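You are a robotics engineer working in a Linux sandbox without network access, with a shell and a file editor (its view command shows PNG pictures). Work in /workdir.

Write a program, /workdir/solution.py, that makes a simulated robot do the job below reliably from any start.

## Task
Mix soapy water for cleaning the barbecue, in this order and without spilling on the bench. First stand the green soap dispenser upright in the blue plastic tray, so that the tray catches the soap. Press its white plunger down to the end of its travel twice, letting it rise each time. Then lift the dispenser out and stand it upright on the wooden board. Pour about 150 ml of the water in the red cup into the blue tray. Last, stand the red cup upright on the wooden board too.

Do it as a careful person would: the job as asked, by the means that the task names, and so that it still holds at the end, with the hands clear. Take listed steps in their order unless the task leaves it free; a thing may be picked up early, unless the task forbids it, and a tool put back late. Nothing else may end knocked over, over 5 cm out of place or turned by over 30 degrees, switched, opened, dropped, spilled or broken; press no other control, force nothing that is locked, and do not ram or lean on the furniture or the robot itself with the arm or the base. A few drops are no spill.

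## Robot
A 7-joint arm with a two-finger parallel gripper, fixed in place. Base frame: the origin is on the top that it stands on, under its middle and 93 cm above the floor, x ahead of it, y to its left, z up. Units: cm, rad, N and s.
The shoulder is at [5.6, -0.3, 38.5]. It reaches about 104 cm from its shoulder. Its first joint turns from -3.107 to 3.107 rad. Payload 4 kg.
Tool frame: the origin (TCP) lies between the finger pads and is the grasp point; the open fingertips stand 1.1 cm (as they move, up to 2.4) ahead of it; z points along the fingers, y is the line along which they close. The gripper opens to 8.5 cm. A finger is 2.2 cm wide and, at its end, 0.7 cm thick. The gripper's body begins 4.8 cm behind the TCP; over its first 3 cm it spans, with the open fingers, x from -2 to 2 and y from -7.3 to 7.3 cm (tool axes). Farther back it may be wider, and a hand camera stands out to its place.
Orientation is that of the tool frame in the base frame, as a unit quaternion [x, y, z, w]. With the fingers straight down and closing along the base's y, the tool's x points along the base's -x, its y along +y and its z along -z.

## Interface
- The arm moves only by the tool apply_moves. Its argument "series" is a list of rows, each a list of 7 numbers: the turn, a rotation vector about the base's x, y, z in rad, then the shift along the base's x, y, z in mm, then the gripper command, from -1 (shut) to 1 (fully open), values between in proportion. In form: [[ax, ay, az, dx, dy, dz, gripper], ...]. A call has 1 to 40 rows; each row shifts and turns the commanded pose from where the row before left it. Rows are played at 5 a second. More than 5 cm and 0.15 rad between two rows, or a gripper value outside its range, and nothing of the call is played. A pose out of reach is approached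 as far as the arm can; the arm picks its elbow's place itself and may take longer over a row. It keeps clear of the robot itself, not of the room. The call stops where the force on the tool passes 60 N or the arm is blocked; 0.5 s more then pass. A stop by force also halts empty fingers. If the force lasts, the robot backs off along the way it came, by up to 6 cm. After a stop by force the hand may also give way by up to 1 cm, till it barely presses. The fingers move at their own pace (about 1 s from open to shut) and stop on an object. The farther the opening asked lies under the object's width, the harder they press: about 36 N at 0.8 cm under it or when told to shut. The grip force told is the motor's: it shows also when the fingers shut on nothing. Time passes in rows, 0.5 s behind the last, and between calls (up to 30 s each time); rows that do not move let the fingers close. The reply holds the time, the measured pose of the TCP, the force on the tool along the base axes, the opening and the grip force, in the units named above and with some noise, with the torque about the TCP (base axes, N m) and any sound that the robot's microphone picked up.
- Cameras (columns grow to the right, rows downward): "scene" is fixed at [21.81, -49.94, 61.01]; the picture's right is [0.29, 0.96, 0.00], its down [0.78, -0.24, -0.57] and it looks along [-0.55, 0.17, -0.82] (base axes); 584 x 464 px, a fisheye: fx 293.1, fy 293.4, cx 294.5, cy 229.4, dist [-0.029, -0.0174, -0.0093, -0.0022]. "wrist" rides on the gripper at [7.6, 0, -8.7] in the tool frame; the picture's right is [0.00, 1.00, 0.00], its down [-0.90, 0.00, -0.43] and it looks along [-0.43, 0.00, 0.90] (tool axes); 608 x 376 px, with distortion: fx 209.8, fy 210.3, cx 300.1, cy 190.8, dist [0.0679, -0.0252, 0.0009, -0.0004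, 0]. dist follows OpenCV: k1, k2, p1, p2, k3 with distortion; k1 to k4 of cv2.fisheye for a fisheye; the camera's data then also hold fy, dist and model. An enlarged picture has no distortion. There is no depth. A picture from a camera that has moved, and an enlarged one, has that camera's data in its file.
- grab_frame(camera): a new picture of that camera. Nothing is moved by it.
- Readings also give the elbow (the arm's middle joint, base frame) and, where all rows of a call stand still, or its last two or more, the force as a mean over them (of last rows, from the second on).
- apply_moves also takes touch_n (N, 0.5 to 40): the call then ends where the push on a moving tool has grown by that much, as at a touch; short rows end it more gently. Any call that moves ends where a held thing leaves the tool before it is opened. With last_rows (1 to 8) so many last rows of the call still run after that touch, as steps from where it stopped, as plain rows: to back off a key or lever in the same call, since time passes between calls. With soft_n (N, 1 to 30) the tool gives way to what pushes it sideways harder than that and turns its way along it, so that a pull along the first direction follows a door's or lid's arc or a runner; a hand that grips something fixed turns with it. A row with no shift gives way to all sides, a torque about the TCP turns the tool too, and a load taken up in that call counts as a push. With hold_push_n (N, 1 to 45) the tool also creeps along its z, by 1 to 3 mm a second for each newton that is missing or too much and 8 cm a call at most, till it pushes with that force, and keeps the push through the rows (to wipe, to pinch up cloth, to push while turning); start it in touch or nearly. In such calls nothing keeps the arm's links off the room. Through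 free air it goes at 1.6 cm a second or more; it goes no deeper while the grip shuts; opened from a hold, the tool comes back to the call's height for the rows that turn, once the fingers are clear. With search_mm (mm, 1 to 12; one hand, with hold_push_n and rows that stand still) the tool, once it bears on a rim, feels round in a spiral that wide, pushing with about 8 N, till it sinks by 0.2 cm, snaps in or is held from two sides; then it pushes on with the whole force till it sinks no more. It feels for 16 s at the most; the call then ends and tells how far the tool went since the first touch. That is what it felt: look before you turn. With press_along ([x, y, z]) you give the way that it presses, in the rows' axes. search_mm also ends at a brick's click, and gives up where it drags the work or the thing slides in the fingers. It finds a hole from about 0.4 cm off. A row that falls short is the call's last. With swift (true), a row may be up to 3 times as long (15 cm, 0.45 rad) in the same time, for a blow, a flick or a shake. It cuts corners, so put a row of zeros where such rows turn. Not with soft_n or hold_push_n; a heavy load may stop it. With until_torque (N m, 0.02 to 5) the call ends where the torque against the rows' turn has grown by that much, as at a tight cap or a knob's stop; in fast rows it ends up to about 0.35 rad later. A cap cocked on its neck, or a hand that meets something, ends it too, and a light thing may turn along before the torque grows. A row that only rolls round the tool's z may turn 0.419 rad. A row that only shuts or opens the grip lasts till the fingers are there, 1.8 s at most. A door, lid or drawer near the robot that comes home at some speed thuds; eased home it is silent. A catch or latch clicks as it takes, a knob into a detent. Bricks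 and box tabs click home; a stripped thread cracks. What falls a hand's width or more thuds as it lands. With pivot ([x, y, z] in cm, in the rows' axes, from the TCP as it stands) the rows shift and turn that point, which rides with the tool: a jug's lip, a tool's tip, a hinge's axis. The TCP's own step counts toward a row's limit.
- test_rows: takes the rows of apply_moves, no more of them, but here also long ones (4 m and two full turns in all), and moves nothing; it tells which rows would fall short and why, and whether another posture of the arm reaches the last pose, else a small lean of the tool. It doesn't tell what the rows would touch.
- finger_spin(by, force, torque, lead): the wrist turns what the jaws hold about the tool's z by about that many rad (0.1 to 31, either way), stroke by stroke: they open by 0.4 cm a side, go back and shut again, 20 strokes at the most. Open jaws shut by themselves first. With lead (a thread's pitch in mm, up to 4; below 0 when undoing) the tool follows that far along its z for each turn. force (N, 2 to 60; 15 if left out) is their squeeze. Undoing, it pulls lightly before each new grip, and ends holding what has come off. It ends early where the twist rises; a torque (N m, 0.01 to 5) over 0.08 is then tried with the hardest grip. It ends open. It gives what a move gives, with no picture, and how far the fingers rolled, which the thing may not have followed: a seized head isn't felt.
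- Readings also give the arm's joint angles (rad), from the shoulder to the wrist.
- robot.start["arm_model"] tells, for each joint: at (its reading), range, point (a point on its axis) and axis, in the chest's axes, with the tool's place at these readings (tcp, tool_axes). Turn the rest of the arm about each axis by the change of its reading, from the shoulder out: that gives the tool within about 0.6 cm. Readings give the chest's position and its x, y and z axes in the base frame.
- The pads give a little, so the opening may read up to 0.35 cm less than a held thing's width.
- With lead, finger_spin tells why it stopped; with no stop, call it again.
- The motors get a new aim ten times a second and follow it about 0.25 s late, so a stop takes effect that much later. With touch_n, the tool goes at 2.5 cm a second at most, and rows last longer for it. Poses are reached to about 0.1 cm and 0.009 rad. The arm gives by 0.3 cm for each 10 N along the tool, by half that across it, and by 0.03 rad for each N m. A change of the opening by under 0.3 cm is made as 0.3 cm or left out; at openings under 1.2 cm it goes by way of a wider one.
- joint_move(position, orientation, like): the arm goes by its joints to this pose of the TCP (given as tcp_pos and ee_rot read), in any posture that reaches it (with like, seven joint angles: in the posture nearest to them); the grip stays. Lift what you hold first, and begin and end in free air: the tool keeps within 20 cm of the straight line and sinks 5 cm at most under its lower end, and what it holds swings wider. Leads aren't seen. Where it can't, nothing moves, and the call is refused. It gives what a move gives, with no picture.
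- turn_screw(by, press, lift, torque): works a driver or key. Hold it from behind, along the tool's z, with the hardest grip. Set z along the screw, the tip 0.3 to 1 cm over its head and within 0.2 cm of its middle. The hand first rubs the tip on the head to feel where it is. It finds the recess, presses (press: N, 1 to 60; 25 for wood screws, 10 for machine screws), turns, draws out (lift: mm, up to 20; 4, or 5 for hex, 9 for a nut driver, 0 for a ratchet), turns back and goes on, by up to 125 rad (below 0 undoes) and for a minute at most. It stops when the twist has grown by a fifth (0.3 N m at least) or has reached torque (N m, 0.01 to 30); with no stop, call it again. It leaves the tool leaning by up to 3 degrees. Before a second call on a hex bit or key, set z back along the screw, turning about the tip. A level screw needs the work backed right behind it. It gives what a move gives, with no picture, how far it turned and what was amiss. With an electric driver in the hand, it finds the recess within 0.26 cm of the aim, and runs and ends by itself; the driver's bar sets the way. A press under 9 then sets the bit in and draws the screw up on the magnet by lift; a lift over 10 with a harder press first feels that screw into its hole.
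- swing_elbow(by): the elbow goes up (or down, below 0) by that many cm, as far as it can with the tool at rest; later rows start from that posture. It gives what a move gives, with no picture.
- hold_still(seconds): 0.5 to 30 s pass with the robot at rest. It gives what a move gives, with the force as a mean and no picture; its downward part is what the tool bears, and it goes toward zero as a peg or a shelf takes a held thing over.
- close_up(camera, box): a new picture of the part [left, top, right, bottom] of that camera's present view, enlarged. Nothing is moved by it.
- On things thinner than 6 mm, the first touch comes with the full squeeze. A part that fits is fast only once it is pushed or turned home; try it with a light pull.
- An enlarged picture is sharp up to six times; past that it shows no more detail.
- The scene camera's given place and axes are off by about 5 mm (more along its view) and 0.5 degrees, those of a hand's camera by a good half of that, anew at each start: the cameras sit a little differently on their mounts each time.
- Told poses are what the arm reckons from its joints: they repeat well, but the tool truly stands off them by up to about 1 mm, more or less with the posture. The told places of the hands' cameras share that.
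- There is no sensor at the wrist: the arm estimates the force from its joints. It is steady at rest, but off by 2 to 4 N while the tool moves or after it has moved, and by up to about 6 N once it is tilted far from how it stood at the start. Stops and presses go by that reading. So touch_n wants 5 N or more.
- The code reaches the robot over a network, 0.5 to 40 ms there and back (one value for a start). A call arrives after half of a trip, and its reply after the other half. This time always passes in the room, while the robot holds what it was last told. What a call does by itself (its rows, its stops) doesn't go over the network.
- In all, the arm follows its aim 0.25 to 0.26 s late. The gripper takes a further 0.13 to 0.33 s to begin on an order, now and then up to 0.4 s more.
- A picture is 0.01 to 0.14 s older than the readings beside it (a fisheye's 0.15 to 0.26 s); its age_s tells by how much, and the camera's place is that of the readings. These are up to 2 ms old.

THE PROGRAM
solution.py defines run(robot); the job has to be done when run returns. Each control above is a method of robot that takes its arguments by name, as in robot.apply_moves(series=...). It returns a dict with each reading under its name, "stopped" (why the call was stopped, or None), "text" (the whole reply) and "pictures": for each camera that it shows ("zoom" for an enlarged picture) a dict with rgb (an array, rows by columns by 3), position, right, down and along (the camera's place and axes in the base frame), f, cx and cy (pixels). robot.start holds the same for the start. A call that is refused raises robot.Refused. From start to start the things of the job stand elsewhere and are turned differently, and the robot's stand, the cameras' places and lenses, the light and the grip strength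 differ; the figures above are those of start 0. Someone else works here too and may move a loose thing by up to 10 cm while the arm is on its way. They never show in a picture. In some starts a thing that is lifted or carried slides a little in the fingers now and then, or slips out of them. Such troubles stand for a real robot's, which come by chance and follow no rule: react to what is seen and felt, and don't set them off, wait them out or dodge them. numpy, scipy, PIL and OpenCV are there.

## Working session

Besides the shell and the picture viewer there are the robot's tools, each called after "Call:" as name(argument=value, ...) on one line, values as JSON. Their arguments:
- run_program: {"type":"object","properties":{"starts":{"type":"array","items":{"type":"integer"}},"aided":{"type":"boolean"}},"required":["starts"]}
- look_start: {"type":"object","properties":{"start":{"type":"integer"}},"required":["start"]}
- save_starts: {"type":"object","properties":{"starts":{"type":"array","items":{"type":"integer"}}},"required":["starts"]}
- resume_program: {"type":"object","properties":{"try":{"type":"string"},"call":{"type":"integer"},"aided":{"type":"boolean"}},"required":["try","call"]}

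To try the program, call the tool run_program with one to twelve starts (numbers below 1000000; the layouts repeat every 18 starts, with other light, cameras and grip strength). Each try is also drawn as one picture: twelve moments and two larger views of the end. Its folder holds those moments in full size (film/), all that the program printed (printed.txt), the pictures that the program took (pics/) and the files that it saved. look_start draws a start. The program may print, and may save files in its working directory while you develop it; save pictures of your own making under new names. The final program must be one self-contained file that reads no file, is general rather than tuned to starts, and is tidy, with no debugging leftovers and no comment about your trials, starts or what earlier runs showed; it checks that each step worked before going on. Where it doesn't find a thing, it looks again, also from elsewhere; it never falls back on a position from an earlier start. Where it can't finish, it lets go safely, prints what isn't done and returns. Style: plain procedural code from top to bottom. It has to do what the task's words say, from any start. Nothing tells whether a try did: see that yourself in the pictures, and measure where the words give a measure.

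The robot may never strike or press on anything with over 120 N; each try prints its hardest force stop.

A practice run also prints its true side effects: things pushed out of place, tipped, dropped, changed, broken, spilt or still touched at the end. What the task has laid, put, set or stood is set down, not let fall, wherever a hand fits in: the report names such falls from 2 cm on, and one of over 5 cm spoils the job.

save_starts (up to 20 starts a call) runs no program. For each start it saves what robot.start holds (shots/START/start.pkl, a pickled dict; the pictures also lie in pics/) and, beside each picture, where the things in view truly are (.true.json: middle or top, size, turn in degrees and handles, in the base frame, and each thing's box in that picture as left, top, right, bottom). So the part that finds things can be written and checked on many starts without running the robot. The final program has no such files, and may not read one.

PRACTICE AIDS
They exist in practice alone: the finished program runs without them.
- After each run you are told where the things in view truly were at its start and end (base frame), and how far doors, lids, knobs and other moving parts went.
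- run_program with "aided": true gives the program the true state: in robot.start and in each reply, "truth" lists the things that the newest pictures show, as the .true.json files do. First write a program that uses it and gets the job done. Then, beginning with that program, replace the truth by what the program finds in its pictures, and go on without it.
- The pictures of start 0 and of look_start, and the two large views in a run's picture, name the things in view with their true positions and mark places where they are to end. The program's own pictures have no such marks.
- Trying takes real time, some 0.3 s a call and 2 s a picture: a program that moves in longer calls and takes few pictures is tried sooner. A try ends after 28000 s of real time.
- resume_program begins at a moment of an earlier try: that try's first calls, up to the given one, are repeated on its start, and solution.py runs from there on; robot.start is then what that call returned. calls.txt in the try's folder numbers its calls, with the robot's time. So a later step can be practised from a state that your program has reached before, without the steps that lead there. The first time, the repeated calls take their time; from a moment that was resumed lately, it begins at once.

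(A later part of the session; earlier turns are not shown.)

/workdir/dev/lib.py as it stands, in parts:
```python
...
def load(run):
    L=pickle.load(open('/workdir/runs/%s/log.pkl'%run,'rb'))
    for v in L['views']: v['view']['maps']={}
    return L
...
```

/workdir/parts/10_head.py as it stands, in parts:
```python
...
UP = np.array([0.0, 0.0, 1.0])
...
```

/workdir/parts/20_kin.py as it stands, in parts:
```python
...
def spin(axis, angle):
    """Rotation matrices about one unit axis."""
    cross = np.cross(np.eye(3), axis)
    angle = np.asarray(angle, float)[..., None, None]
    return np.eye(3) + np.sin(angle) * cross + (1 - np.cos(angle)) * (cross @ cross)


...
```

Call:
run_program(starts=[19,36,25,30], aided=true)

```text
start 19: the program ran to its end; ended at 352 s after 234 calls; force stops 0; side effects: none; picture: runs/016_start19/film.png
truly, at the start (base frame, cm): dish soap dispenser middle [21.1, 31.6, 6.6], turned 127.0 degrees; blue plastic tray middle [25.2, 53.4, 2.8], turned -124.0 degrees; dish soap pump middle [22.1, 32.4, 16.5], slid to -0.0 (shut 0.0, open 1.3); wooden board middle [64.8, 69.2, 1.1], turned 18.0 degrees; plastic cup middle [5.1, 36.8, 5.0], turned 118.0 degrees
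truly, at the end (base frame, cm): dish soap dispenser middle [69.2, 70.1, 8.8], turned -177.0 degrees; blue plastic tray middle [25.3, 53.4, 2.8], turned -124.0 degrees; dish soap pump middle [69.1, 71.3, 18.7], slid to -0.0 (shut 0.0, open 1.3); wooden board middle [64.8, 69.2, 1.1], turned 18.0 degrees; plastic cup middle [53.9, 65.9, 7.2], turned -35.0 degrees
truly, parts that move: dish soap pump slides from 0 (shut) to 13 (open) mm: -0 at the start, -0 to 13 on the way, -0 at the end
| joints allow a turn about the tool's
[178 262.9s] lower [] -> True tcp [69.17 70.09 10.29] w 7.41 q [ 0.87  1.54 -0.39  0.52 -1.53 -0.51  1.7 ] 0.0s
[180 267.6s] set_down ['board'] -> None tcp [60.5  65.02 16.79] w 8.52 q [ 0.89  1.18 -0.27  1.18 -1.17 -0.59  1.07] 0.8s
[181 267.6s] look disp(0.13,0.13,1) q0.92 s1.00 m0.2 
[183 271.5s] travel [] -> 50 tcp [56.58 55.28 20.26] w 8.52 q [ 0.74  0.88 -0.02  1.43 -0.87  0.23  1.1 ] 0.1s
[184 271.5s] look boar(-0.20,-0.17,-0) q0.58 s0.96 m0.3 
[184 271.5s] stands_on ['dispenser', 'board'] -> True tcp [56.58 55.28 20.26] w 8.52 q [ 0.74  0.88 -0.02  1.43 -0.87  0.23  1.1 ] 0.3s
[186 275.1s] travel [] -> 126 tcp [ 8.6  34.55 31.08] w 8.52 q [ 1.29  0.17 -0.06  2.02 -0.2   0.9   1.38] 0.1s
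[187 275.1s] look cup(0.04,-0.11) q0.93 s1.00 m0.1 
[190 281.2s] travel [] -> 127 tcp [14.78 38.4  14.52] w 8.52 q [ 0.67  1.1  -0.44  1.5  -0.26  1.26  2.47] 0.1s
[191 281.2s] look cup(0.25,-0.11) q0.88 s1.00 m0.2 
[193 283.9s] look cup(0.17,-0.11) q0.90 s1.00 m0.1 
[195 289.4s] close_in ['cup'] -> True tcp [ 5.6  36.83  7.17] w 6.99 q [ 0.75  1.22 -0.46  1.69 -0.29  0.93  2.5 ] 0.2s
[199 293.3s] take ['cup'] -> None tcp [ 5.53 36.8  16.3 ] w 6.99 q [ 0.73  1.01 -0.5   1.75 -0.34  1.05  2.43] 1.1s
[204 301.1s] travel [] -> 44 tcp [47.22 50.12 17.38] w 6.87 q [ 0.74  1.06  0.45  1.42 -1.48  1.27  2.33] 0.1s
[205 301.1s] look tray(-0.36,-0.40,-0) q0.78 s0.85 m0.4 
[210 309.9s] travel [] -> 68 tcp [30.14 52.32 15.19] w 6.87 q [ 0.43  1.08 -0.45  1.57 -0.8   0.76  2.25] 0.3s
[219 325.6s] pour [] -> None tcp [30.28 52.36 15.15] w 6.87 q [ 0.44  1.07 -0.44  1.57 -0.82  0.75  2.27] 0.7s
[224 334.2s] travel [] -> 22 tcp [43.08 73.72 15.08] w 6.84 q [ 1.21  1.11  0.02  1.29 -1.08 -0.28  0.85] 0.1s
[225 334.2s] look boar(-0.53,0.02,-0) q0.56 s0.69 m0.4 
[226 335.7s] travel [] -> 40 tcp [53.54 65.66 18.36] w 6.84 q [ 1.04  1.03 -0.01  1.36 -1.15 -0.3   0.93] 0.1s
[228 342.9s] lower [] -> True tcp [53.61 65.65  9.18] w 6.84 q [ 0.98  1.21 -0.12  1.31 -0.87 -0.44  0.71] 0.0s
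[230 346.9s] set_down ['board'] -> None tcp [46.29 59.47 16.5 ] w 8.52 q [ 0.99  0.95 -0.19  1.71 -0.81 -0.58  0.59] 0.5s
[231 346.9s] look cup(-0.10,-0.05) q0.95 s1.00 m0.1 
[233 351.6s] travel [] -> 42 tcp [54.23 57.31 20.35] w 8.52 q [ 0.87  0.87  0.    1.46 -0.07  0.12  0.08] 0.1s
[234 351.6s] look boar(-0.29,-0.09,-0) q0.59 s0.96 m0.3 
[234 351.6s] stands_on ['cup', 'board'] -> True tcp [54.23 57.31 20.35] w 8.52 q [ 0.87  0.87  0.    1.46 -0.07  0.12  0.08] 0.3s

start 36: the program ran to its end; ended at 407 s after 264 calls; force stops 0; side effects: none; picture: runs/016_start36/film.png
truly, at the start (base frame, cm): dish soap dispenser middle [5.4, 32.6, 6.6], turned -31.0 degrees; blue plastic tray middle [25.7, -12.6, 2.8], turned -171.0 degrees; dish soap pump middle [4.8, 31.5, 16.5], slid to -0.0 (shut 0.0, open 1.3); wooden board middle [18.2, -54.5, 1.1], turned -151.0 degrees; plastic cup middle [16.7, 28.0, 5.0], turned 10.0 degrees
truly, at the end (base frame, cm): dish soap dispenser middle [28.0, -48.8, 8.8], turned -160.0 degrees; blue plastic tray middle [25.7, -12.6, 2.8], turned -171.0 degrees; dish soap pump middle [27.6, -47.7, 18.7], slid to -0.0 (shut 0.0, open 1.3); wooden board middle [18.2, -54.5, 1.1], turned -151.0 degrees; plastic cup middle [13.6, -57.3, 7.2], turned -166.0 degrees
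truly, parts that move: dish soap pump slides from 0 (shut) to 13 (open) mm: -0 at the start, -0 to 13 on the way, -0 at the end; left grill knob turns from 0 (shut) to 180 (open) degrees: 0 at the start, 0 to 0 on the way, 0 at the end
.03  2.49] 0.0s
[181 285.9s] set_down ['board'] -> None tcp [ 17.51 -50.69  15.32] w 8.53 q [-2.05  1.25 -0.38  1.3  -0.66  1.28  2.41] 1.0s
[182 285.9s] look disp(0.73,0.17,6) q0.93 s1.00 m0.3 
[183 287.9s] travel [] -> 12 tcp [  8.84 -55.86  23.69] w 8.53 q [-1.76  0.84 -0.03  1.22 -0.41  1.26  2.07] 0.1s
[184 287.9s] look boar(0.18,0.17,0) q0.54 s0.94 m0.6 
[186 289.1s] look boar(0.18,0.17,0) q0.55 s0.94 m0.0 
[186 289.1s] stands_on ['dispenser', 'board'] -> True tcp [  8.84 -55.85  23.69] w 8.53 q [-1.76  0.84 -0.03  1.22 -0.41  1.26  2.07] 0.3s
[189 294.9s] travel [] -> 89 tcp [24.73  4.66 27.03] w 8.53 q [-1.23  0.78 -0.9   2.2  -0.15  1.07  2.34] 0.2s
[190 294.9s] look cup(-0.31,0.37) q0.89 s1.00 m0.2 
[193 301.5s] travel [] -> 13 tcp [23.95 19.27 10.48] w 8.53 q [-0.74  1.64 -0.89  1.93  0.23  0.91  2.12] 0.4s
[194 301.5s] look cup(-0.26,0.24) q0.94 s1.00 m0.1 
[196 304.1s] look cup(-0.18,0.20) q0.91 s1.00 m0.1 
[198 309.7s] close_in ['cup'] -> True tcp [16.74 27.94  7.23] w 7.08 q [-0.56  1.78 -0.84  2.08  0.3   0.51  2.07] 0.1s
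[202 313.7s] take ['cup'] -> None tcp [16.7  27.96 16.29] w 7.08 q [-0.56  1.61 -0.98  2.23  0.21  0.49  1.95] 1.4s
[218 336.7s] travel [] -> 137 tcp [ -1.32 -28.31  16.93] w 6.95 q [-2.64  1.12  0.04  1.97  2.31 -1.36 -0.01] 0.9s
[219 336.7s] look tray(1.08,1.04,1) q0.59 s0.95 m1.8 
[221 338.0s] look tray(1.15,0.99,1) q0.60 s0.95 m0.1 
[228 348.2s] travel [] -> 34 tcp [ 31.09 -14.45  15.19] w 6.95 q [-1.02  1.22  0.43  1.9   2.19 -1.65  0.18] 0.1s
[237 364.2s] pour [] -> None tcp [ 31.1  -14.44  15.25] w 6.95 q [-1.03  1.21  0.41  1.89  2.2  -1.64  0.18] 1.4s
[244 375.0s] travel [] -> 3 tcp [ -1.05 -30.16  14.65] w 6.95 q [-2.42  1.21  0.05  1.67  2.46 -1.53 -0.14] 0.4s
[245 375.0s] look boar(0.31,-0.11,0) q0.39 s0.56 m0.3 
[253 387.3s] travel [] -> 176 tcp [ 13.45 -57.08  18.39] w 6.93 q [-1.96  1.08 -0.    1.94  1.3  -1.25 -0.12] 0.4s
[255 394.0s] lower [] -> True tcp [ 13.53 -57.1    9.44] w 6.93 q [-1.96  1.31 -0.    1.82  1.26 -1.29 -0.01] 0.0s
[257 398.2s] set_down ['board'] -> None tcp [  4.64 -49.64  12.64] w 8.53 q [-2.15  1.23  0.12  1.94  1.49 -1.41  0.02] 0.9s
[258 398.2s] look cup(0.21,-0.07) q0.97 s1.00 m0.1 
[263 407.1s] travel [] -> 252 tcp [ 12.   -46.77  23.73] w 8.53 q [-1.55  0.43  0.11  2.06  2.31 -0.47 -1.65] 0.1s
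[264 407.1s] look boar(0.12,-0.04,-0) q0.53 s0.94 m0.2 
[264 407.1s] stands_on ['cup', 'board'] -> True tcp [ 12.   -46.77  23.73] w 8.53 q [-1.55  0.43  0.11  2.06  2.31 -0.47 -1.65] 0.3s

start 25: the program ran to its end; ended at 65 s after 39 calls; force stops 0; side effects: soap bottle tipped; picture: runs/016_start25/film.png
truly, at the start (base frame, cm): dish soap dispenser middle [1.9, 49.2, 6.6], turned 119.0 degrees; blue plastic tray middle [28.1, 13.7, 2.8], turned 132.0 degrees; dish soap pump middle [3.0, 49.8, 16.5], slid to -0.0 (shut 0.0, open 1.3); wooden board middle [17.3, -35.9, 1.1], turned 167.0 degrees; plastic cup middle [21.1, 44.0, 5.0], turned -91.0 degrees; washing-up liquid middle [28.5, 65.0, 11.3], turned 0.0 degrees
truly, at the end (base frame, cm): dish soap dispenser middle [-8.9, 72.3, 3.8], turned -103.0 degrees; blue plastic tray middle [28.1, 13.7, 2.8], turned 132.0 degrees; dish soap pump middle [-18.7, 73.4, 2.9], slid to -0.0 (shut 0.0, open 1.3); wooden board middle [17.3, -35.9, 1.1], turned 167.0 degrees; plastic cup middle [21.1, 44.0, 5.0], turned -91.0 degrees; washing-up liquid middle [28.5, 65.0, 11.3], turned 0.0 degrees
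truly, parts that move: dish soap pump slides from 0 (shut) to 13 (open) mm: -0 at the start, -0 to -0 on the way, -0 at the end
larity 0.19
[  8  12.6s] find benc@(12.0,10.0) tray(-0.41,-0.61,-0) boar(4.89,-3.97,1) disp(-1.19,-0.30,-1) cup(0.03,-0.14) bott(-0.15,0.05) 1.2s
[ 15  26.1s] travel [] -> 231 tcp [ 11.49 -24.91  42.07] w 8.51 q [ 0.18 -0.61  0.8   2.06  0.56  1.43 -0.9 ] 0.5s
      spout 28 clarity 0.19
[ 16  26.1s] find benc@(12.0,10.0) tray(-0.38,-0.47,-0) boar(0.04,0.31,-0) disp(-1.19,-0.30,-1) cup(0.03,-0.14) bott(-0.15,0.05) 1.5s
[ 20  36.1s] travel [] -> 93 tcp [ 4.72 37.73 38.25] w 8.51 q [ 0.52 -0.06 -0.86  2.08 -0.39  0.76  0.77] 0.5s
[ 21  36.1s] look disp(0.10,-0.39,-1) q0.64 s1.00 m1.3 
[ 23  37.3s] look disp(0.10,-0.39,-1) q0.63 s1.00 m0.0 
      spout 28 clarity 1.20
[ 23  37.3s] stances n=2993 best 0.71 0.6s
[ 28  47.2s] travel [] -> 122 tcp [ 9.21 42.69 15.25] w 8.51 q [ 1.18  0.87  0.37  2.2   1.57 -1.15 -0.14] 0.0s
[ 29  47.2s] look disp(0.16,0.08,-1) q0.81 s1.00 m0.5 
[ 31  49.8s] look disp(0.25,-0.00,-1) q0.89 s1.00 m0.1 
[ 33  55.3s] close_in ['dispenser'] -> True tcp [ 2.44 48.94  7.56] w 7.52 q [ 1.34  1.08  0.24  2.09  1.26 -1.09 -0.07] 0.1s
[ 35  58.9s] take ['dispenser'] -> None tcp [ 2.49 48.91 16.61] w 7.52 q [ 1.36  0.83  0.28  2.14  1.42 -1.04 -0.28] 1.4s
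  STOPPED 39 joint_move the held thing left the tool; the commanded pose is now the measured one clock: 64.8 | tcp_pos: [3.76, 59.25, 35.57] | ee_rot: [0.515, 0.744, 0.244, -0.35] | wrist_force: [-0.5, 1.2, -1.3] | moment: [0.35, 0.23, -0.07] | width: 5.91 | grip_force: 0.0 | joint angles: [0.99, 0.436, -0.557, 1.976, 1.536, -0.168, -1.084] | elbow: [16.08, 14.3, 76.72] | chest position: [0.01, -0.02, 38.46] | che
[ 39  64.8s] travel [] -> None tcp [ 3.76 59.25 35.57] w 5.91 q [ 0.99  0.44 -0.56  1.98  1.54 -0.17 -1.08] 0.4s
Traceback (most recent call last):
  File "solution.py", line 1109, in run
    try: _run(_Proxy(robot))
         ~~~~^^^^^^^^^^^^^^^
  File "solution.py", line 1042, in run
    move_to(job, "dispenser", "tray", tray_outlook, tray_options)
    ~~~~~~~^^^^^^^^^^^^^^^^^^^^^^^^^^^^^^^^^^^^^^^^^^^^^^^^^^^^^^
  File "solution.py", line 861, in move_to
    set_down(job, support, options)
    ~~~~~~~~^^^^^^^^^^^^^^^^^^^^^^^
  File "solution.py", line 1088, in g
    t = _time.process_time(); r = f(*a, **k); after(r, _time.process_time() - t, *a, **k); return r
                                  ~^^^^^^^^^
  File "solution.py", line 844, in set_down
    raise RuntimeError(f"could not set the {name} down on the {support}")
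RuntimeError: could not set the dispenser down on the tray

start 30: the program ran to its end; ended at 156 s after 95 calls; force stops 0; side effects: none; picture: runs/016_start30/film.png
truly, at the start (base frame, cm): dish soap dispenser middle [98.8, 14.6, 6.6], turned 11.0 degrees; blue plastic tray middle [68.8, 10.6, 2.8], turned -91.0 degrees; dish soap pump middle [99.0, 13.4, 16.5], slid to -0.0 (shut 0.0, open 1.3); wooden board middle [34.0, -3.0, 1.1], turned 56.0 degrees; plastic cup middle [104.2, -9.8, 5.0], turned -20.0 degrees
truly, at the end (base frame, cm): dish soap dispenser middle [74.0, -10.7, 6.6], turned 21.0 degrees; blue plastic tray middle [68.8, 10.6, 2.8], turned -91.0 degrees; dish soap pump middle [74.5, -11.8, 16.5], slid to -0.0 (shut 0.0, open 1.3); wooden board middle [34.0, -3.0, 1.1], turned 56.0 degrees; plastic cup middle [104.2, -9.8, 5.0], turned -20.0 degrees
truly, parts that move: dish soap pump slides from 0 (shut) to 13 (open) mm: -0 at the start, -0 to -0 on the way, -0 at the end
cked; the commanded pose is now the measured one clock: 118.1 | tcp_pos: [97.31, 14.07, 8.08] | ee_rot: [0.851, 0.0, 0.525, 0.0] | wrist_force: [1.2, -0.6, -6.0] | moment: [-0.1, -0.36, 0.2] | width: 7.44 | grip_force: 29.3 | joint angles: [0.269, 1.463, 0.147, 0.846, -0.6, -0.283, 0.335] | elbow: [46.49, 10.62, 42.91] | joints allow a turn about the tool's z of: [
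[ 75 127.2s] travel [] -> 18 tcp [83.64  8.95 27.07] w 8.52 q [ 0.03  0.85 -0.01  1.24 -0.49  0.43  0.7 ] 0.1s
[ 76 127.2s] look disp(-0.13,0.03,0) q0.71 s1.00 m1.5 
[ 78 128.4s] look disp(-0.15,0.03,0) q0.71 s1.00 m0.0 
      spout 280 clarity 1.10
[ 78 128.4s] stances n=5647 best 0.61 0.7s
[ 81 134.6s] travel [] -> 36 tcp [85.54 14.05 12.68] w 8.52 q [ 0.27  1.2   0.01  1.48 -0.38 -0.68  0.17] 0.0s
[ 82 134.6s] look disp(0.49,0.03,-2) q0.93 s1.00 m0.6 
[ 84 135.8s] look disp(0.49,0.03,-2) q0.93 s1.00 m0.0 
[ 86 138.6s] look disp(0.36,0.03,-2) q0.91 s1.00 m0.1 
[ 88 144.1s] close_in ['dispenser'] -> True tcp [96.96 14.06  7.63] w 7.44 q [ 0.27  1.48  0.13  0.87 -0.54 -0.35  0.28] 0.2s
[ 90 147.8s] take ['dispenser'] -> None tcp [96.97 14.12 16.68] w 7.44 q [ 0.29  1.29  0.17  0.99 -0.58 -0.28  0.3 ] 3.6s
  STOPPED 95 joint_move the held thing left the tool; the commanded pose is now the measured one clock: 155.6 | tcp_pos: [70.41, -11.12, 13.4] | ee_rot: [0.834, 0.106, 0.537, -0.067] | wrist_force: [1.4, -2.1, -1.3] | moment: [-0.03, -0.36, 0.37] | width: 5.92 | grip_force: 0.0 | joint angles: [-0.503, 1.108, -0.065, 1.916, 0.747, -1.018, -0.04] | elbow: [38.7, -18.6, 57.3] | chest position: [0.0, 0.0, 38.48] | ch
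[ 95 155.6s] travel [] -> None tcp [ 70.41 -11.12  13.4 ] w 5.92 q [-0.5   1.11 -0.07  1.92  0.75 -1.02 -0.04] 0.1s
Traceback (most recent call last):
  File "solution.py", line 1109, in run
    try: _run(_Proxy(robot))
         ~~~~^^^^^^^^^^^^^^^
  File "solution.py", line 1042, in run
    move_to(job, "dispenser", "tray", tray_outlook, tray_options)
    ~~~~~~~^^^^^^^^^^^^^^^^^^^^^^^^^^^^^^^^^^^^^^^^^^^^^^^^^^^^^^
  File "solution.py", line 861, in move_to
    set_down(job, support, options)
    ~~~~~~~~^^^^^^^^^^^^^^^^^^^^^^^
  File "solution.py", line 1088, in g
    t = _time.process_time(); r = f(*a, **k); after(r, _time.process_time() - t, *a, **k); return r
                                  ~^^^^^^^^^
  File "solution.py", line 844, in set_down
    raise RuntimeError(f"could not set the {name} down on the {support}")
RuntimeError: could not set the dispenser down on the tray
```

```bash
cd /workdir/dev && cat > inhand.py <<'E'
from lib import *
for run in sys.argv[1:]:
    L=load(run); print(run)
    for n,name,k,r in L['log']:
        if 'tcp_pos' not in r or not 5<r['width']<8.2: continue
        R=Rotation.from_quat(r['ee_rot']).as_matrix(); p=np.array(r['tcp_pos']); h=np.arctan2(R[1,2],R[0,2]); o=''
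        for t in r.get('truth',[]):
            if t['name'] in ('dish soap dispenser','plastic cup') and np.linalg.norm(t['centre'][:2]-p[:2])<9:
                o+='%s rel %s tilt %s'%(t['name'][-3:],(t['centre']-p)@spin(UP,h),t['tilt'])
        print(n,name,'%.1f'%r['clock'],'z %.1f dip %.0f roll %.1f'%(p[2],np.degrees(-np.arcsin(R[2,2])),np.degrees(np.arcsin(R[2,1]))),'w',r['width'],'F',r['grip_force'],r['wrist_force'],o,(r['stopped'] or '')[:50])
E
python inhand.py 016_start25 016_start30; python inhand.py 016_start19 | head -50; grep -n "STOPPED" ../runs/016_*/printed.txt | cut -c1-260
```

```text
016_start25
33 apply_moves 55.3 z 7.6 dip 40 roll 0.2 w 7.52 F 38.1 [-0.5, 0.9, -0.5] ser rel [ 0.66  0.21 -0.96] tilt 0 
34 apply_moves 57.0 z 10.5 dip 40 roll 0.1 w 7.52 F 37.5 [-2.2, 0.0, -5.3] ser rel [ 0.65  0.19 -0.99] tilt 0 
35 apply_moves 58.9 z 16.6 dip 40 roll 0.1 w 7.52 F 38.0 [-1.0, 0.0, -5.1] ser rel [ 0.64  0.16 -1.01] tilt 0 
36 joint_move 60.7 z 21.8 dip 40 roll 0.4 w 7.52 F 37.6 [-1.3, -0.2, -5.1] ser rel [ 0.6   0.12 -0.91] tilt 0 
37 joint_move 62.0 z 27.1 dip 40 roll 0.1 w 7.52 F 37.5 [-1.6, 0.6, -6.8] ser rel [ 0.67  0.11 -0.92] tilt 0 
38 joint_move 63.4 z 32.0 dip 40 roll 0.2 w 7.52 F 37.8 [-1.0, 0.9, -5.8] ser rel [ 0.64  0.05 -0.88] tilt 0 
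39 joint_move 64.8 z 35.6 dip 40 roll 0.1 w 5.91 F 0.0 [-0.5, 1.2, -1.3]  the held thing left the tool; the commanded pose i
016_start30
50 apply_moves 87.0 z 7.5 dip 25 roll 0.4 w 7.44 F 28.9 [0.3, 0.0, 0.9] ser rel [-0.12 -0.04 -0.94] tilt 0 
51 apply_moves 89.2 z 7.8 dip 27 roll 0.8 w 7.44 F 29.1 [0.5, -1.1, -6.7] ser rel [-0.1 -0.  -0.9] tilt 2 stopped in row 6: the arm was blocked; the command
69 apply_moves 115.9 z 7.7 dip 25 roll -0.4 w 7.44 F 29.0 [-0.5, -2.7, -0.5] ser rel [-0.16 -0.04 -1.1 ] tilt 0 
70 apply_moves 118.1 z 8.1 dip 27 roll 0.0 w 7.44 F 29.3 [1.2, -0.6, -6.0] ser rel [-0.21  0.03 -1.08] tilt 2 stopped in row 6: the arm was blocked; the command
88 apply_moves 144.1 z 7.6 dip 25 roll -0.2 w 7.44 F 28.4 [1.2, -1.7, -1.2] ser rel [-0.06  0.04 -1.03] tilt 0 
89 apply_moves 145.8 z 10.5 dip 25 roll -0.3 w 7.44 F 29.2 [0.7, -1.7, -8.2] ser rel [-0.11 -0.02 -1.  ] tilt 0 
90 apply_moves 147.8 z 16.7 dip 25 roll -0.2 w 7.44 F 28.7 [1.3, -2.1, -8.3] ser rel [-0.07 -0.02 -0.98] tilt 0 
91 joint_move 149.4 z 15.3 dip 25 roll -0.1 w 7.44 F 28.8 [2.4, -0.1, -6.1] ser rel [-0.04  0.04 -1.04] tilt 0 
92 joint_move 150.9 z 13.8 dip 25 roll -0.4 w 7.4 F 28.9 [3.5, 0.1, -4.5] ser rel [-0.1  -0.02 -1.36] tilt 1 
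93 joint_move 152.5 z 12.6 dip 25 roll -0.2 w 7.4 F 29.0 [1.1, -1.3, -5.7] ser rel [-0.04  0.01 -1.58] tilt 1 
94 joint_move 154.0 z 12.3 dip 25 roll -0.4 w 7.4 F 28.7 [1.0, -1.0, -6.2] ser rel [-0.03  0.06 -1.61] tilt 1 
95 joint_move 155.6 z 13.4 dip 24 roll 0.1 w 5.92 F 0.0 [1.4, -2.1, -1.3] ser rel [ 3.58 -0.48 -6.8 ] tilt 0 the held thing left the tool; the commanded pose i
016_start19
38 apply_moves 60.8 z 7.5 dip 40 roll -0.2 w 7.47 F 38.0 [-3.1, -0.1, 1.9] ser rel [ 0.15  0.02 -0.92] tilt 0 
39 apply_moves 62.6 z 10.6 dip 40 roll -0.2 w 7.47 F 37.5 [-2.6, 1.0, -5.1] ser rel [ 0.18  0.01 -0.98] tilt 0 
40 apply_moves 64.3 z 16.6 dip 40 roll -0.2 w 7.44 F 38.0 [-0.9, -0.7, -6.3] ser rel [ 0.16 -0.   -1.09] tilt 0 
41 joint_move 65.9 z 16.8 dip 40 roll -0.2 w 7.44 F 37.7 [1.2, 0.6, -4.9] ser rel [ 0.12 -0.   -1.02] tilt 0 
42 joint_move 67.0 z 17.7 dip 40 roll -0.1 w 7.44 F 38.1 [1.2, 0.7, -5.1] ser rel [ 0.18  0.   -1.04] tilt 0 
44 joint_move 68.6 z 19.3 dip 40 roll -0.2 w 7.44 F 37.6 [-2.6, 1.0, -5.1] ser rel [ 0.15 -0.07 -1.12] tilt 0 
45 joint_move 70.0 z 21.8 dip 40 roll -0.0 w 7.44 F 37.9 [0.2, 0.0, -4.4] ser rel [ 0.14 -0.04 -1.04] tilt 0 
46 joint_move 71.4 z 25.3 dip 40 roll -0.2 w 7.44 F 38.0 [1.3, -0.7, -5.7] ser rel [ 0.14 -0.   -1.12] tilt 0 
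47 joint_move 72.8 z 29.0 dip 40 roll -0.1 w 7.44 F 37.5 [-3.7, -0.6, -6.5] ser rel [ 0.12 -0.   -1.1 ] tilt 0 
48 joint_move 74.2 z 31.5 dip 40 roll -0.1 w 7.44 F 37.7 [-1.6, -0.6, -6.8] ser rel [ 0.1   0.04 -1.  ] tilt 0 
49 joint_move 75.7 z 32.1 dip 40 roll -0.1 w 7.44 F 37.4 [-0.3, -1.2, -7.5] ser rel [ 0.12  0.02 -1.04] tilt 0 
50 joint_move 77.1 z 30.7 dip 40 roll -0.2 w 7.44 F 38.1 [-1.4, -0.5, -7.6] ser rel [ 0.08 -0.02 -1.03] tilt 0 
51 joint_move 78.4 z 27.5 dip 40 roll -0.1 w 7.44 F 38.2 [0.4, -0.5, -5.1] ser rel [ 0.14 -0.03 -1.04] tilt 0 
52 joint_move 80.1 z 22.0 dip 40 roll -0.1 w 7.44 F 37.5 [-1.2, 1.0, -5.4] ser rel [ 0.1  -0.02 -0.98] tilt 0 
53 joint_move 81.4 z 17.7 dip 40 roll 0.0 w 7.44 F 37.8 [-0.4, -1.0, -5.7] ser rel [ 0.2  -0.02 -1.03] tilt 0 
55 joint_move 83.0 z 21.2 dip 40 roll -0.1 w 7.44 F 37.4 [0.0, -1.5, -8.3] ser rel [ 0.1  -0.03 -0.98] tilt 0 
56 joint_move 84.5 z 25.0 dip 40 roll -0.2 w 7.44 F 37.8 [1.8, 1.4, -7.1] ser rel [ 0.14  0.03 -0.97] tilt 0 
57 joint_move 85.9 z 27.7 dip 40 roll 0.0 w 7.41 F 37.7 [1.1, -2.1, -7.1] ser rel [ 0.13  0.03 -1.49] tilt 1 
58 joint_move 87.3 z 28.3 dip 40 roll -0.2 w 7.41 F 37.8 [-0.1, -0.8, -6.1] ser rel [ 0.06  0.01 -1.56] tilt 1 
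59 joint_move 89.5 z 27.8 dip 40 roll -0.3 w 7.41 F 37.8 [0.9, -2.9, -5.4] ser rel [ 0.05 -0.   -1.56] tilt 1 
60 joint_move 90.8 z 25.9 dip 40 roll -0.2 w 7.41 F 38.0 [1.0, -0.3, -3.2] ser rel [ 0.08  0.02 -1.52] tilt 1 
61 joint_move 92.2 z 23.6 dip 40 roll -0.2 w 7.41 F 37.7 [1.1, 0.9, -5.0] ser rel [ 0.11 -0.04 -1.52] tilt 1 
62 joint_move 93.8 z 20.4 dip 40 roll 0.2 w 7.41 F 38.0 [-0.2, -0.2, -4.8] ser rel [ 0.1  -0.05 -1.55] tilt 1 
63 joint_move 95.2 z 17.8 dip 40 roll -0.1 w 7.41 F 37.3 [0.8, 0.8, -4.1] ser rel [ 0.14  0.01 -2.11] tilt 2 
65 hold_still 96.3 z 17.8 dip 40 roll -0.1 w 7.41 F 38.4 [0.9, 0.6, -4.2] ser rel [ 0.14 -0.01 -2.02] tilt 2 
67 joint_move 98.9 z 26.0 dip 40 roll -0.3 w 7.41 F 37.6 [0.0, 0.6, -6.9] ser rel [ 0.02  0.01 -2.07] tilt 2 
68 joint_move 100.5 z 31.8 dip 40 roll 0.1 w 7.41 F 37.8 [-1.6, 1.4, -5.7] ser rel [ 0.05 -0.04 -2.14] tilt 2 
69 joint_move 102.0 z 31.2 dip 40 roll -0.3 w 7.41 F 38.1 [-2.9, 0.6, -3.4] ser rel [ 0.07  0.03 -2.11] tilt 2 
70 joint_move 103.6 z 17.4 dip 40 roll 0.0 w 7.41 F 38.3 [-0.6, 0.8, -3.3] ser rel [ 0.04  0.   -2.06] tilt 2 
71 joint_move 105.2 z 20.1 dip 40 roll -0.2 w 7.41 F 37.6 [-0.3, -0.4, -3.8] ser rel [ 0.09  0.02 -2.11] tilt 2 
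72 joint_move 106.2 z 16.9 dip 40 roll -0.1 w 7.41 F 37.8 [0.4, -0.8, -4.4] ser rel [ 0.04  0.04 -2.13] tilt 2 
73 apply_moves 109.1 z 11.1 dip 40 roll 0.2 w 7.41 F 37.4 [-1.3, 0.0, -5.3] ser rel [ 0.05  0.01 -2.07] tilt 2 
74 apply_moves 111.8 z 9.2 dip 40 roll 0.2 w 7.41 F 37.7 [0.5, 0.1, -0.4] ser rel [ 0.08  0.02 -2.08] tilt 1 stopped in row 10: the force on the tool changed b
75 apply_moves 112.9 z 9.1 dip 40 roll 0.4 w 7.41 F 38.7 [-2.9, 1.4, -4.3] ser rel [ 0.03  0.01 -2.1 ] tilt 0 stopped in row 3: the force on the tool changed by
130 apply_moves 194.9 z 8.1 dip 32 roll -0.1 w 7.47 F 37.8 [-0.8, -0.3, 1.1] ser rel [-0.07  0.01 -1.08] tilt 0 
131 apply_moves 196.8 z 11.1 dip 32 roll -0.0 w 7.47 F 37.7 [0.8, -0.6, -4.8] ser rel [-0.06 -0.03 -1.05] tilt 0 
132 apply_moves 198.1 z 14.9 dip 32 roll -0.2 w 5.91 F 0.1 [-0.1, 2.1, -2.5] ser rel [-0.56  0.63 -7.89] tilt 0 stopped in row 5: the held thing left the tool; th
165 apply_moves 243.8 z 8.1 dip 32 roll -0.4 w 7.44 F 38.0 [-2.1, -0.7, -0.4] ser rel [ 0.02  0.04 -1.09] tilt 0 
166 apply_moves 245.7 z 11.0 dip 32 roll -0.4 w 7.44 F 37.9 [-0.2, -1.0, -5.7] ser rel [ 0.01  0.02 -1.11] tilt 0 
167 apply_moves 247.6 z 17.2 dip 32 roll -0.4 w 7.44 F 38.0 [-0.9, -0.2, -6.9] ser rel [-0.03  0.04 -1.1 ] tilt 0 
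168 joint_move 249.9 z 19.1 dip 32 roll -0.4 w 7.41 F 38.0 [-1.3, 0.3, -5.6] ser rel [ 0.   -0.03 -1.65] tilt 3 
169 joint_move 250.8 z 19.4 dip 32 roll 0.1 w 7.41 F 38.3 [-1.3, 1.5, -3.4] ser rel [-0.08 -0.01 -1.59] tilt 2 
171 hold_still 252.0 z 19.5 dip 32 roll -0.0 w 7.41 F 37.2 [-2.0, 1.3, -2.8] ser rel [ 0.01 -0.05 -1.66] tilt 2 
173 joint_move 254.8 z 21.7 dip 32 roll -0.3 w 7.41 F 38.0 [-0.7, -0.6, -6.0] ser rel [ 0.03  0.04 -1.67] tilt 3 
174 joint_move 256.5 z 22.9 dip 32 roll -0.3 w 7.41 F 37.7 [-0.8, -1.1, -6.2] ser rel [ 0.    0.04 -1.57] tilt 3 
175 joint_move 258.0 z 22.2 dip 32 roll -0.6 w 7.41 F 37.9 [1.2, 0.2, -9.4] ser rel [ 0.02  0.06 -1.56] tilt 3 
176 joint_move 259.3 z 14.7 dip 35 roll 0.8 w 7.41 F 38.0 [-0.8, 1.6, -3.8] ser rel [-0.1   0.01 -1.55] tilt 1 
177 apply_moves 261.3 z 10.5 dip 33 roll 0.5 w 7.41 F 37.7 [-1.0, -0.2, -3.6] ser rel [-0.04  0.03 -1.52] tilt 3 stopped in row 5: the arm was blocked; the command
178 apply_moves 262.9 z 10.3 dip 33 roll 0.4 w 7.41 F 37.8 [-0.7, 0.4, -4.3] ser rel [ 0.03 -0.01 -1.49] tilt 0 stopped in row 5: the force on the tool changed by
../runs/016_start19/printed.txt:59:  STOPPED 132 apply_moves stopped in row 5: the held thing left the tool; the commanded pose is now the measured one clock: 198.1 | tcp_pos: [23.66, 50.38, 14.89] | ee_rot: [0.87, 0.076, 0.484, -0.044] | wrist_force: [-0.1, 2
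../runs/016_start19/printed.txt:82:  STOPPED 177 apply_moves stopped in row 5: the arm was blocked; the commanded pose is now the measured one clock: 261.3 | tcp_pos: [68.85, 69.79, 10.52] | ee_rot: [0.85, 0.23, 0.46, -0.119] | wrist_force: [-1.0, -0.2, -3.6] 
../runs/016_start25/printed.txt:22:  STOPPED 39 joint_move the held thing left the tool; the commanded pose is now the measured one clock: 64.8 | tcp_pos: [3.76, 59.25, 35.57] | ee_rot: [0.515, 0.744, 0.244, -0.35] | wrist_force: [-0.5, 1.2, -1.3] | moment: [0
../runs/016_start30/printed.txt:24:  STOPPED 51 apply_moves stopped in row 6: the arm was blocked; the commanded pose is now the measured one clock: 89.2 | tcp_pos: [98.1, 14.4, 7.8] | ee_rot: [0.852, 0.003, 0.524, 0.006] | wrist_force: [0.5, -1.1, -6.7] | mom
../runs/016_start30/printed.txt:35:  STOPPED 70 apply_moves stopped in row 6: the arm was blocked; the commanded pose is now the measured one clock: 118.1 | tcp_pos: [97.31, 14.07, 8.08] | ee_rot: [0.851, 0.0, 0.525, 0.0] | wrist_force: [1.2, -0.6, -6.0] | mom
../runs/016_start30/printed.txt:47:  STOPPED 95 joint_move the held thing left the tool; the commanded pose is now the measured one clock: 155.6 | tcp_pos: [70.41, -11.12, 13.4] | ee_rot: [0.834, 0.106, 0.537, -0.067] | wrist_force: [1.4, -2.1, -1.3] | moment:Exception ignored on flushing sys.stdout:
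BrokenPipeError: [Errno 32] Broken pipe
```

View /workdir/runs/016_start25/film.png

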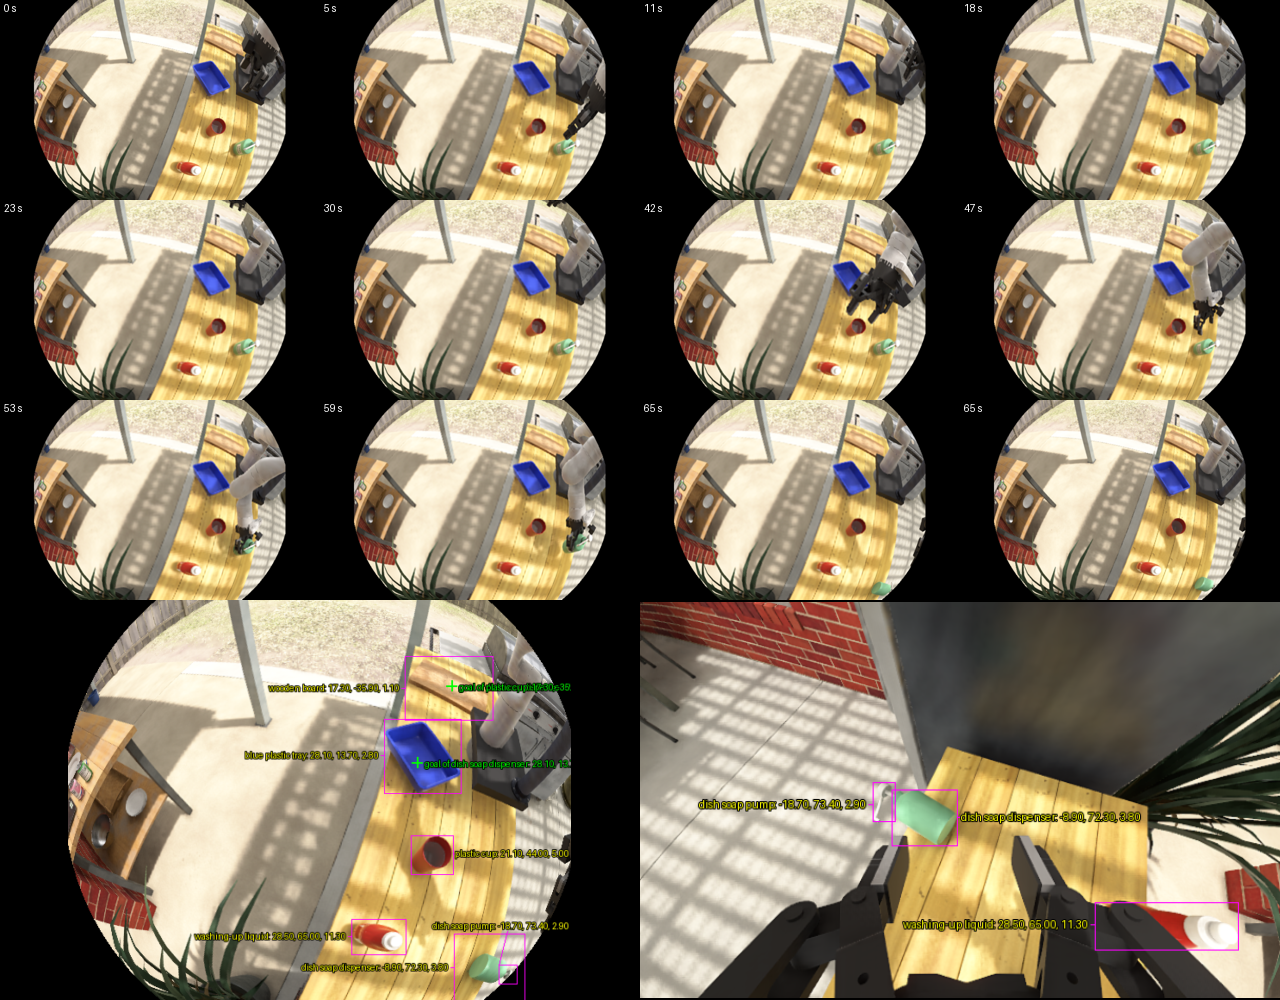

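```bash
cd /workdir/dev && python - <<'E'
from lib import *
for run,ns in (('016_start25',(37,38,39)),('016_start30',(51,94,95)),('016_start19',(132,176,177))):
    for n,name,k,r in load(run)['log']:
        if n in ns: print(run,n,name,str(k)[:260],'\n   ',r['text'].split('truth')[0][:900].replace('\n',' | '),'\n')
E
sed -n 1,22p ../runs/016_start30/printed.txt | cut -c1-170
```

```text
016_start25 37 joint_move {'position': [1.3414528296246147, 55.49243491718185, 27.100583065663827], 'orientation': [0.38687638609597885, 0.8177060423222517, 0.18364113654889952, -0.3846549404310612], 'like': [1.1814102076087378, 0.5763750928264239, -0.15504005728470074, 2.0411918455029 
    clock: 62.0 | tcp_pos: [1.41, 55.45, 27.12] | ee_rot: [0.387, 0.818, 0.183, -0.385] | wrist_force: [-1.6, 0.6, -6.8] | moment: [0.18, 0.12, -0.21] | width: 7.52 | grip_force: 37.5 | joint angles: [1.148, 0.581, -0.197, 2.04, 1.503, -0.586, -0.693] | elbow: [15.91, 20.7, 73.7] | chest position: [0.01, -0.02, 38.46] | chest axes: [[1.0, 0.0, 0.0], [0.0, 1.0, -0.0001], [0.0, 0.0001, 1.0]] 

016_start25 38 joint_move {'position': [1.950749403831928, 57.83671315995531, 31.990274290745134], 'orientation': [0.44978039721380325, 0.7848656598751143, 0.2132265647688235, -0.3690771224390392], 'like': [1.0936068584588203, 0.4868466896407784, -0.3587723560773165, 2.0035499782506165 
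    clock: 63.4 | tcp_pos: [1.97, 57.87, 31.98] | ee_rot: [0.449, 0.785, 0.213, -0.369] | wrist_force: [-1.0, 0.9, -5.8] | moment: [0.33, 0.15, -0.34] | width: 7.52 | grip_force: 37.8 | joint angles: [1.07, 0.492, -0.393, 2.0, 1.524, -0.367, -0.909] | elbow: [15.99, 16.99, 75.67] | chest position: [0.01, -0.02, 38.46] | chest axes: [[1.0, 0.0, 0.0], [0.0, 1.0, -0.0001], [0.0, 0.0001, 1.0]] 

016_start25 39 joint_move {'position': [3.9577062075432536, 59.35325412746831, 35.95718168839504], 'orientation': [0.5237818237603931, 0.7375426163058268, 0.2480170619992564, -0.3466569301027308], 'like': [1.0107723118176182, 0.42207406942501396, -0.536245090600958, 1.9741001987041726, 
    clock: 64.8 | tcp_pos: [3.76, 59.25, 35.57] | ee_rot: [0.515, 0.744, 0.244, -0.35] | wrist_force: [-0.5, 1.2, -1.3] | moment: [0.35, 0.23, -0.07] | width: 5.91 | grip_force: 0.0 | joint angles: [0.99, 0.436, -0.557, 1.976, 1.536, -0.168, -1.084] | elbow: [16.08, 14.3, 76.72] | chest position: [0.01, -0.02, 38.46] | chest axes: [[1.0, 0.0, 0.0], [0.0, 1.0, 0.0], [0.0, 0.0, 1.0]] | heard: thud | stopped: the held thing left the tool; the commanded pose is now the measured one 

016_start30 51 apply_moves {'series': [[0.0, 0.0, 0.0, 0.0, 0.0, 4.999999999999991, 0.40000000000000013], [0.0, 0.0, 0.0, 0.0, 0.0, 5.0, 0.40000000000000013], [0.0, 0.0, 0.0, 0.0, 0.0, 5.0, 0.40000000000000013], [0.0, 0.0, 0.0, 0.0, 0.0, 5.0, 0.40000000000000013], [0.0, 0.0, 0.0, 0.0, 0 
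    clock: 89.2 | tcp_pos: [98.1, 14.4, 7.8] | ee_rot: [0.852, 0.003, 0.524, 0.006] | wrist_force: [0.5, -1.1, -6.7] | moment: [-0.12, -0.42, 0.16] | width: 7.44 | grip_force: 29.1 | joint angles: [0.297, 1.492, 0.227, 0.78, -0.695, -0.227, 0.365] | elbow: [46.29, 11.72, 41.61] | joints allow a turn about the tool's z of: [5.76, -6.283] | chest position: [0.0, 0.0, 38.48] | chest axes: [[1.0, 0.0, -0.0001], [0.0, 1.0, 0.0], [0.0001, 0.0, 1.0]] | stops so far: 1 | stopped in row 6: the arm was blocked; the commanded pose is now the measured one 

016_start30 94 joint_move {'position': [76.93222214628776, -9.927674100685245, 12.308288150074599], 'orientation': [0.839810215901094, 0.05733961310280842, 0.5384087779649742, -0.03933138502063686], 'like': [-0.3610609537466815, 1.1480102913247294, -0.06844281675704726, 1.7716179508962 
    clock: 154.0 | tcp_pos: [76.94, -9.95, 12.31] | ee_rot: [0.841, 0.056, 0.537, -0.04] | wrist_force: [1.0, -1.0, -6.2] | moment: [0.06, -0.37, 0.26] | width: 7.4 | grip_force: 28.7 | joint angles: [-0.368, 1.148, -0.08, 1.772, 0.51, -0.908, -0.056] | elbow: [41.61, -14.3, 55.79] | chest position: [0.0, 0.0, 38.48] | chest axes: [[1.0, 0.0, -0.0001], [0.0, 1.0, 0.0], [0.0001, 0.0, 1.0]] | stops so far: 2 

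016_start30 95 joint_move {'position': [69.60379806660323, -11.18246631993346, 13.276402461174197], 'orientation': [0.8345479763115711, 0.10999411437382976, 0.5348736023333487, -0.07308351089216322], 'like': [-0.5028133349959603, 1.1049555091984993, -0.039297606471001036, 1.92879505399 
    clock: 155.6 | tcp_pos: [70.41, -11.12, 13.4] | ee_rot: [0.834, 0.106, 0.537, -0.067] | wrist_force: [1.4, -2.1, -1.3] | moment: [-0.03, -0.36, 0.37] | width: 5.92 | grip_force: 0.0 | joint angles: [-0.503, 1.108, -0.065, 1.916, 0.747, -1.018, -0.04] | elbow: [38.7, -18.6, 57.3] | chest position: [0.0, 0.0, 38.48] | chest axes: [[1.0, 0.0, 0.0], [0.0, 1.0, 0.0], [0.0, 0.0, 1.0]] | stops so far: 2 | stopped: the held thing left the tool; the commanded pose is now the measured one 

016_start19 132 apply_moves {'series': [[0.0, 0.0, 0.0, 0.028571428571417812, -0.057142857142835624, 8.614285714285703, 0.40000000000000013], [0.0, 0.0, 0.0, 0.02857142857145334, -0.05714285714290668, 8.614285714285721, 0.40000000000000013], [0.0, 0.0, 0.0, 0.028571428571417812, -0.05714 
    clock: 198.1 | tcp_pos: [23.66, 50.38, 14.89] | ee_rot: [0.87, 0.076, 0.484, -0.044] | wrist_force: [-0.1, 2.1, -2.5] | moment: [-0.3, -0.32, -0.37] | width: 5.91 | grip_force: 0.1 | joint angles: [1.527, 1.056, -0.339, 1.77, -1.62, -1.311, 0.365] | elbow: [8.21, 36.5, 59.41] | joints allow a turn about the tool's z of: [3.491, -2.618] | chest position: [-0.01, -0.01, 38.49] | chest axes: [[1.0, 0.0, 0.0], [0.0, 1.0, 0.0], [0.0, 0.0, 1.0]] | stopped in row 5: the held thing left the tool; the commanded pose is now the measured one 

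016_start19 176 joint_move {'position': [69.34093492314163, 70.39478292591704, 18.799999999993574], 'orientation': [0.844817763307274, 0.2263682374296559, 0.46829013302940997, -0.1254779629687345], 'like': [0.8464440994747738, 1.398710248241925, -0.4480864645361573, 0.5901871836083364,  
    clock: 259.3 | tcp_pos: [68.69, 69.64, 14.65] | ee_rot: [0.854, 0.233, 0.45, -0.115] | wrist_force: [-0.8, 1.6, -3.8] | moment: [-0.2, -0.04, -0.26] | width: 7.41 | grip_force: 38.0 | joint angles: [0.848, 1.44, -0.438, 0.592, -1.599, -0.553, 1.798] | elbow: [34.0, 30.9, 44.2] | chest position: [-0.01, -0.01, 38.49] | chest axes: [[1.0, -0.0001, -0.0001], [0.0001, 1.0, -0.0001], [0.0001, 0.0001, 1.0]] 

016_start19 177 apply_moves {'series': [[0.006902984256357023, -0.006621955402284641, -0.0003650955835274848, 1.301869846374899, 1.509565851951038, -3.699999999999992, 0.40000000000000013], [0.00690298425635719, -0.006621955402284717, -0.0003650955835276236, 1.301869846374899, 1.50956585 
    clock: 261.3 | tcp_pos: [68.85, 69.79, 10.52] | ee_rot: [0.85, 0.23, 0.46, -0.119] | wrist_force: [-1.0, -0.2, -3.6] | moment: [-0.17, -0.09, -0.15] | width: 7.41 | grip_force: 37.7 | joint angles: [0.866, 1.517, -0.387, 0.552, -1.527, -0.51, 1.682] | elbow: [33.68, 31.6, 40.99] | joints allow a turn about the tool's z of: [4.712, -1.396] | chest position: [-0.01, -0.01, 38.49] | chest axes: [[1.0, 0.0, -0.0001], [0.0, 1.0, -0.0001], [0.0001, 0.0001, 1.0]] | stops so far: 1 | stopped in row 5: the arm was blocked; the commanded pose is now the measured one 

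      spout 300 clarity 0.05
[  0   0.0s] find benc@(70.0,-2.0) tray(0.51,1.67,-0) boar(0.20,0.17,-0) disp(-0.18,0.33,19) 1.0s
[ 12  21.7s] travel [] -> 214 tcp [34.62  1.44 35.  ] w 8.52 q [-0.84  0.22 -1.23  1.98  0.38  1.21 -2.3 ] 0.5s
      spout 208 clarity 0.01
[ 13  21.7s] find benc@(70.0,-2.0) tray(0.21,-0.68,-1) boar(0.13,0.03,-0) disp(-0.71,-0.20,-73) 1.3s
[ 16  29.2s] travel [] -> 276 tcp [64.28  2.29 32.83] w 8.52 q [-0.16  0.52 -0.47  1.59  0.65  0.8  -0.96] 0.1s
      spout 208 clarity 0.09
[ 17  29.2s] find benc@(70.0,-2.0) tray(0.37,-0.61,-0) boar(0.11,0.03,-0) disp(0.31,0.01,-73) 1.6s
[ 24  42.9s] travel [] -> 24 tcp [ 52.43 -15.62  22.27] w 8.52 q [-0.29  0.88  0.84  2.13  1.46 -1.53 -0.4 ] 0.1s
      spout 208 clarity 0.09
[ 25  42.9s] find benc@(70.0,-2.0) tray(0.23,-0.18,0) boar(0.06,0.04,-0) disp(0.20,-0.04,-73) cup(-0.52,0.04) bott@(129.1,-14.3) 1.8s
[ 32  58.1s] travel [] -> 255 tcp [31.95  0.47 42.04] w 8.52 q [ 0.2  -0.18  0.    1.99  0.16  1.25 -1.12] 0.1s
      spout 208 clarity 0.09
[ 33  58.1s] find benc@(70.0,-2.0) tray(0.23,-0.13,0) boar(0.08,0.03,-0) disp(0.20,-0.04,-73) cup(-0.52,0.04) bott@(129.1,-14.3) 2.0s
[ 39  70.8s] travel [] -> 26 tcp [85.45  6.74 27.03] w 8.52 q [-0.06  0.93 -0.    1.07 -0.64  0.63  0.99] 0.1s
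[ 40  70.8s] look disp(-0.12,0.01,-73) q0.74 s1.00 m0.3 
      spout 280 clarity 1.02
[ 40  70.8s] stances n=5647 best 0.61 0.7s
[ 43  77.5s] travel [] -> 36 tcp [87.47 14.65 12.71] w 8.52 q [ 0.27  1.22  0.01  1.39 -0.41 -0.63  0.21] 0.1s
[ 44  77.5s] look disp(0.52,0.01,-1) q0.92 s1.00 m0.6 
[ 46  78.7s] look disp(0.52,0.01,-1) q0.92 s1.00 m0.0 
[ 48  81.5s] look disp(0.43,0.05,-1) q0.92 s1.00 m0.1 
```

```bash
cd /workdir && sed -n '/^def run/,$p' runs/006_start143/solution.py | cut -c1-220; for d in runs/006_* runs/007* runs/008*; do echo "== $d $(grep -c left $d/printed.txt)"; grep -n -m2 "left" $d/printed.txt | cut -c1-200; done; cut -c1-130 runs/006_start143/printed.txt | head -30
```

```text
def run(robot):
    note(robot.start,'start'); DN='dish soap dispenser'; CN='plastic cup'
    rad=np.radians
    r=note(robot.joint_move(position=[55,0,35],orientation=Rot.from_matrix(tool_R(0,rad(40))).as_quat().tolist(),like=[0,0.2,0,2.3,0,-0.2,0]),'jm')
    r=mv(robot,[72,0,25],tool_R(0,rad(30)))
    r=note(robot.grab_frame(camera='wrist'))
    for name,h,dip in ((DN,13.15,20),(CN,7.3,25)):
        D=np.array(truth(r,name)['centre']); R=tool_R(np.arctan2(D[1],D[0]-6),rad(dip))
        r=mv(robot,np.r_[D[:2],24]-R[:,2]*9,R)
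        for k in range(2):
            D=np.array(truth(r,name)['centre']); r=mv(robot,np.r_[D[:2],h]-R[:,2]*9,R)
        D=np.array(truth(r,name)['centre']); r=mv(robot,np.r_[D[:2],h],R,step=1.5)
        r=note(robot.apply_moves(series=[[0,0,0,0,0,0,-1]]*3)); rel(r,name,name[-3:])
        for dx,dz in ((0,1.5),(0,4),(0,9),(-10,9),(-18,9),(-10,9),(0,9),(-10,9),(-18,9),(-10,9),(0,9),(0,3)):
            r=mv(robot,[D[0]+dx,D[1],h+dz],R,g=-1,step=2); t=rel(r,name,'carry')
            if r['stopped']: break
        if r['stopped']:
            r=note(robot.hold_still(seconds=2)); print(truth(r,name)); dump(); return
        r=mv(robot,[D[0],D[1],h-0.3],R,g=-1,step=0.4,touch_n=7)
        r=note(robot.apply_moves(series=[[0,0,0,0,0,0,1]]*3))
        r=mv(robot,S['p']-R[:,2]*9,R); r=mv(robot,S['p']+[0,0,8],R)
    dump()
== runs/006_start107 0
== runs/006_start125 0
== runs/006_start143 0
== runs/006_start161 0
== runs/006_start179 0
== runs/006_start197 0
== runs/006_start215 0
== runs/006_start233 0
== runs/006_start251 0
== runs/006_start53 0
== runs/006_start71 0
== runs/006_start89 0
== runs/007_start143 0
== runs/008_start71 0
   ser 16.6 z 13.31 rel [-0.1  0.  -6.7] tilt 0 w 3.12 35.7 
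   carry 18.9 z 17.34 rel [  0.5  -0.  -10.7] tilt 0 w 3.12 17.6 
   carry 35.7 z 17.02 rel [  0.5  -0.  -10.4] tilt 0 w 3.12 35.7 
   cup 51.2 z 7.25 rel [ 0.   0.  -2.2] tilt 0 w 7.08 35.2 
```

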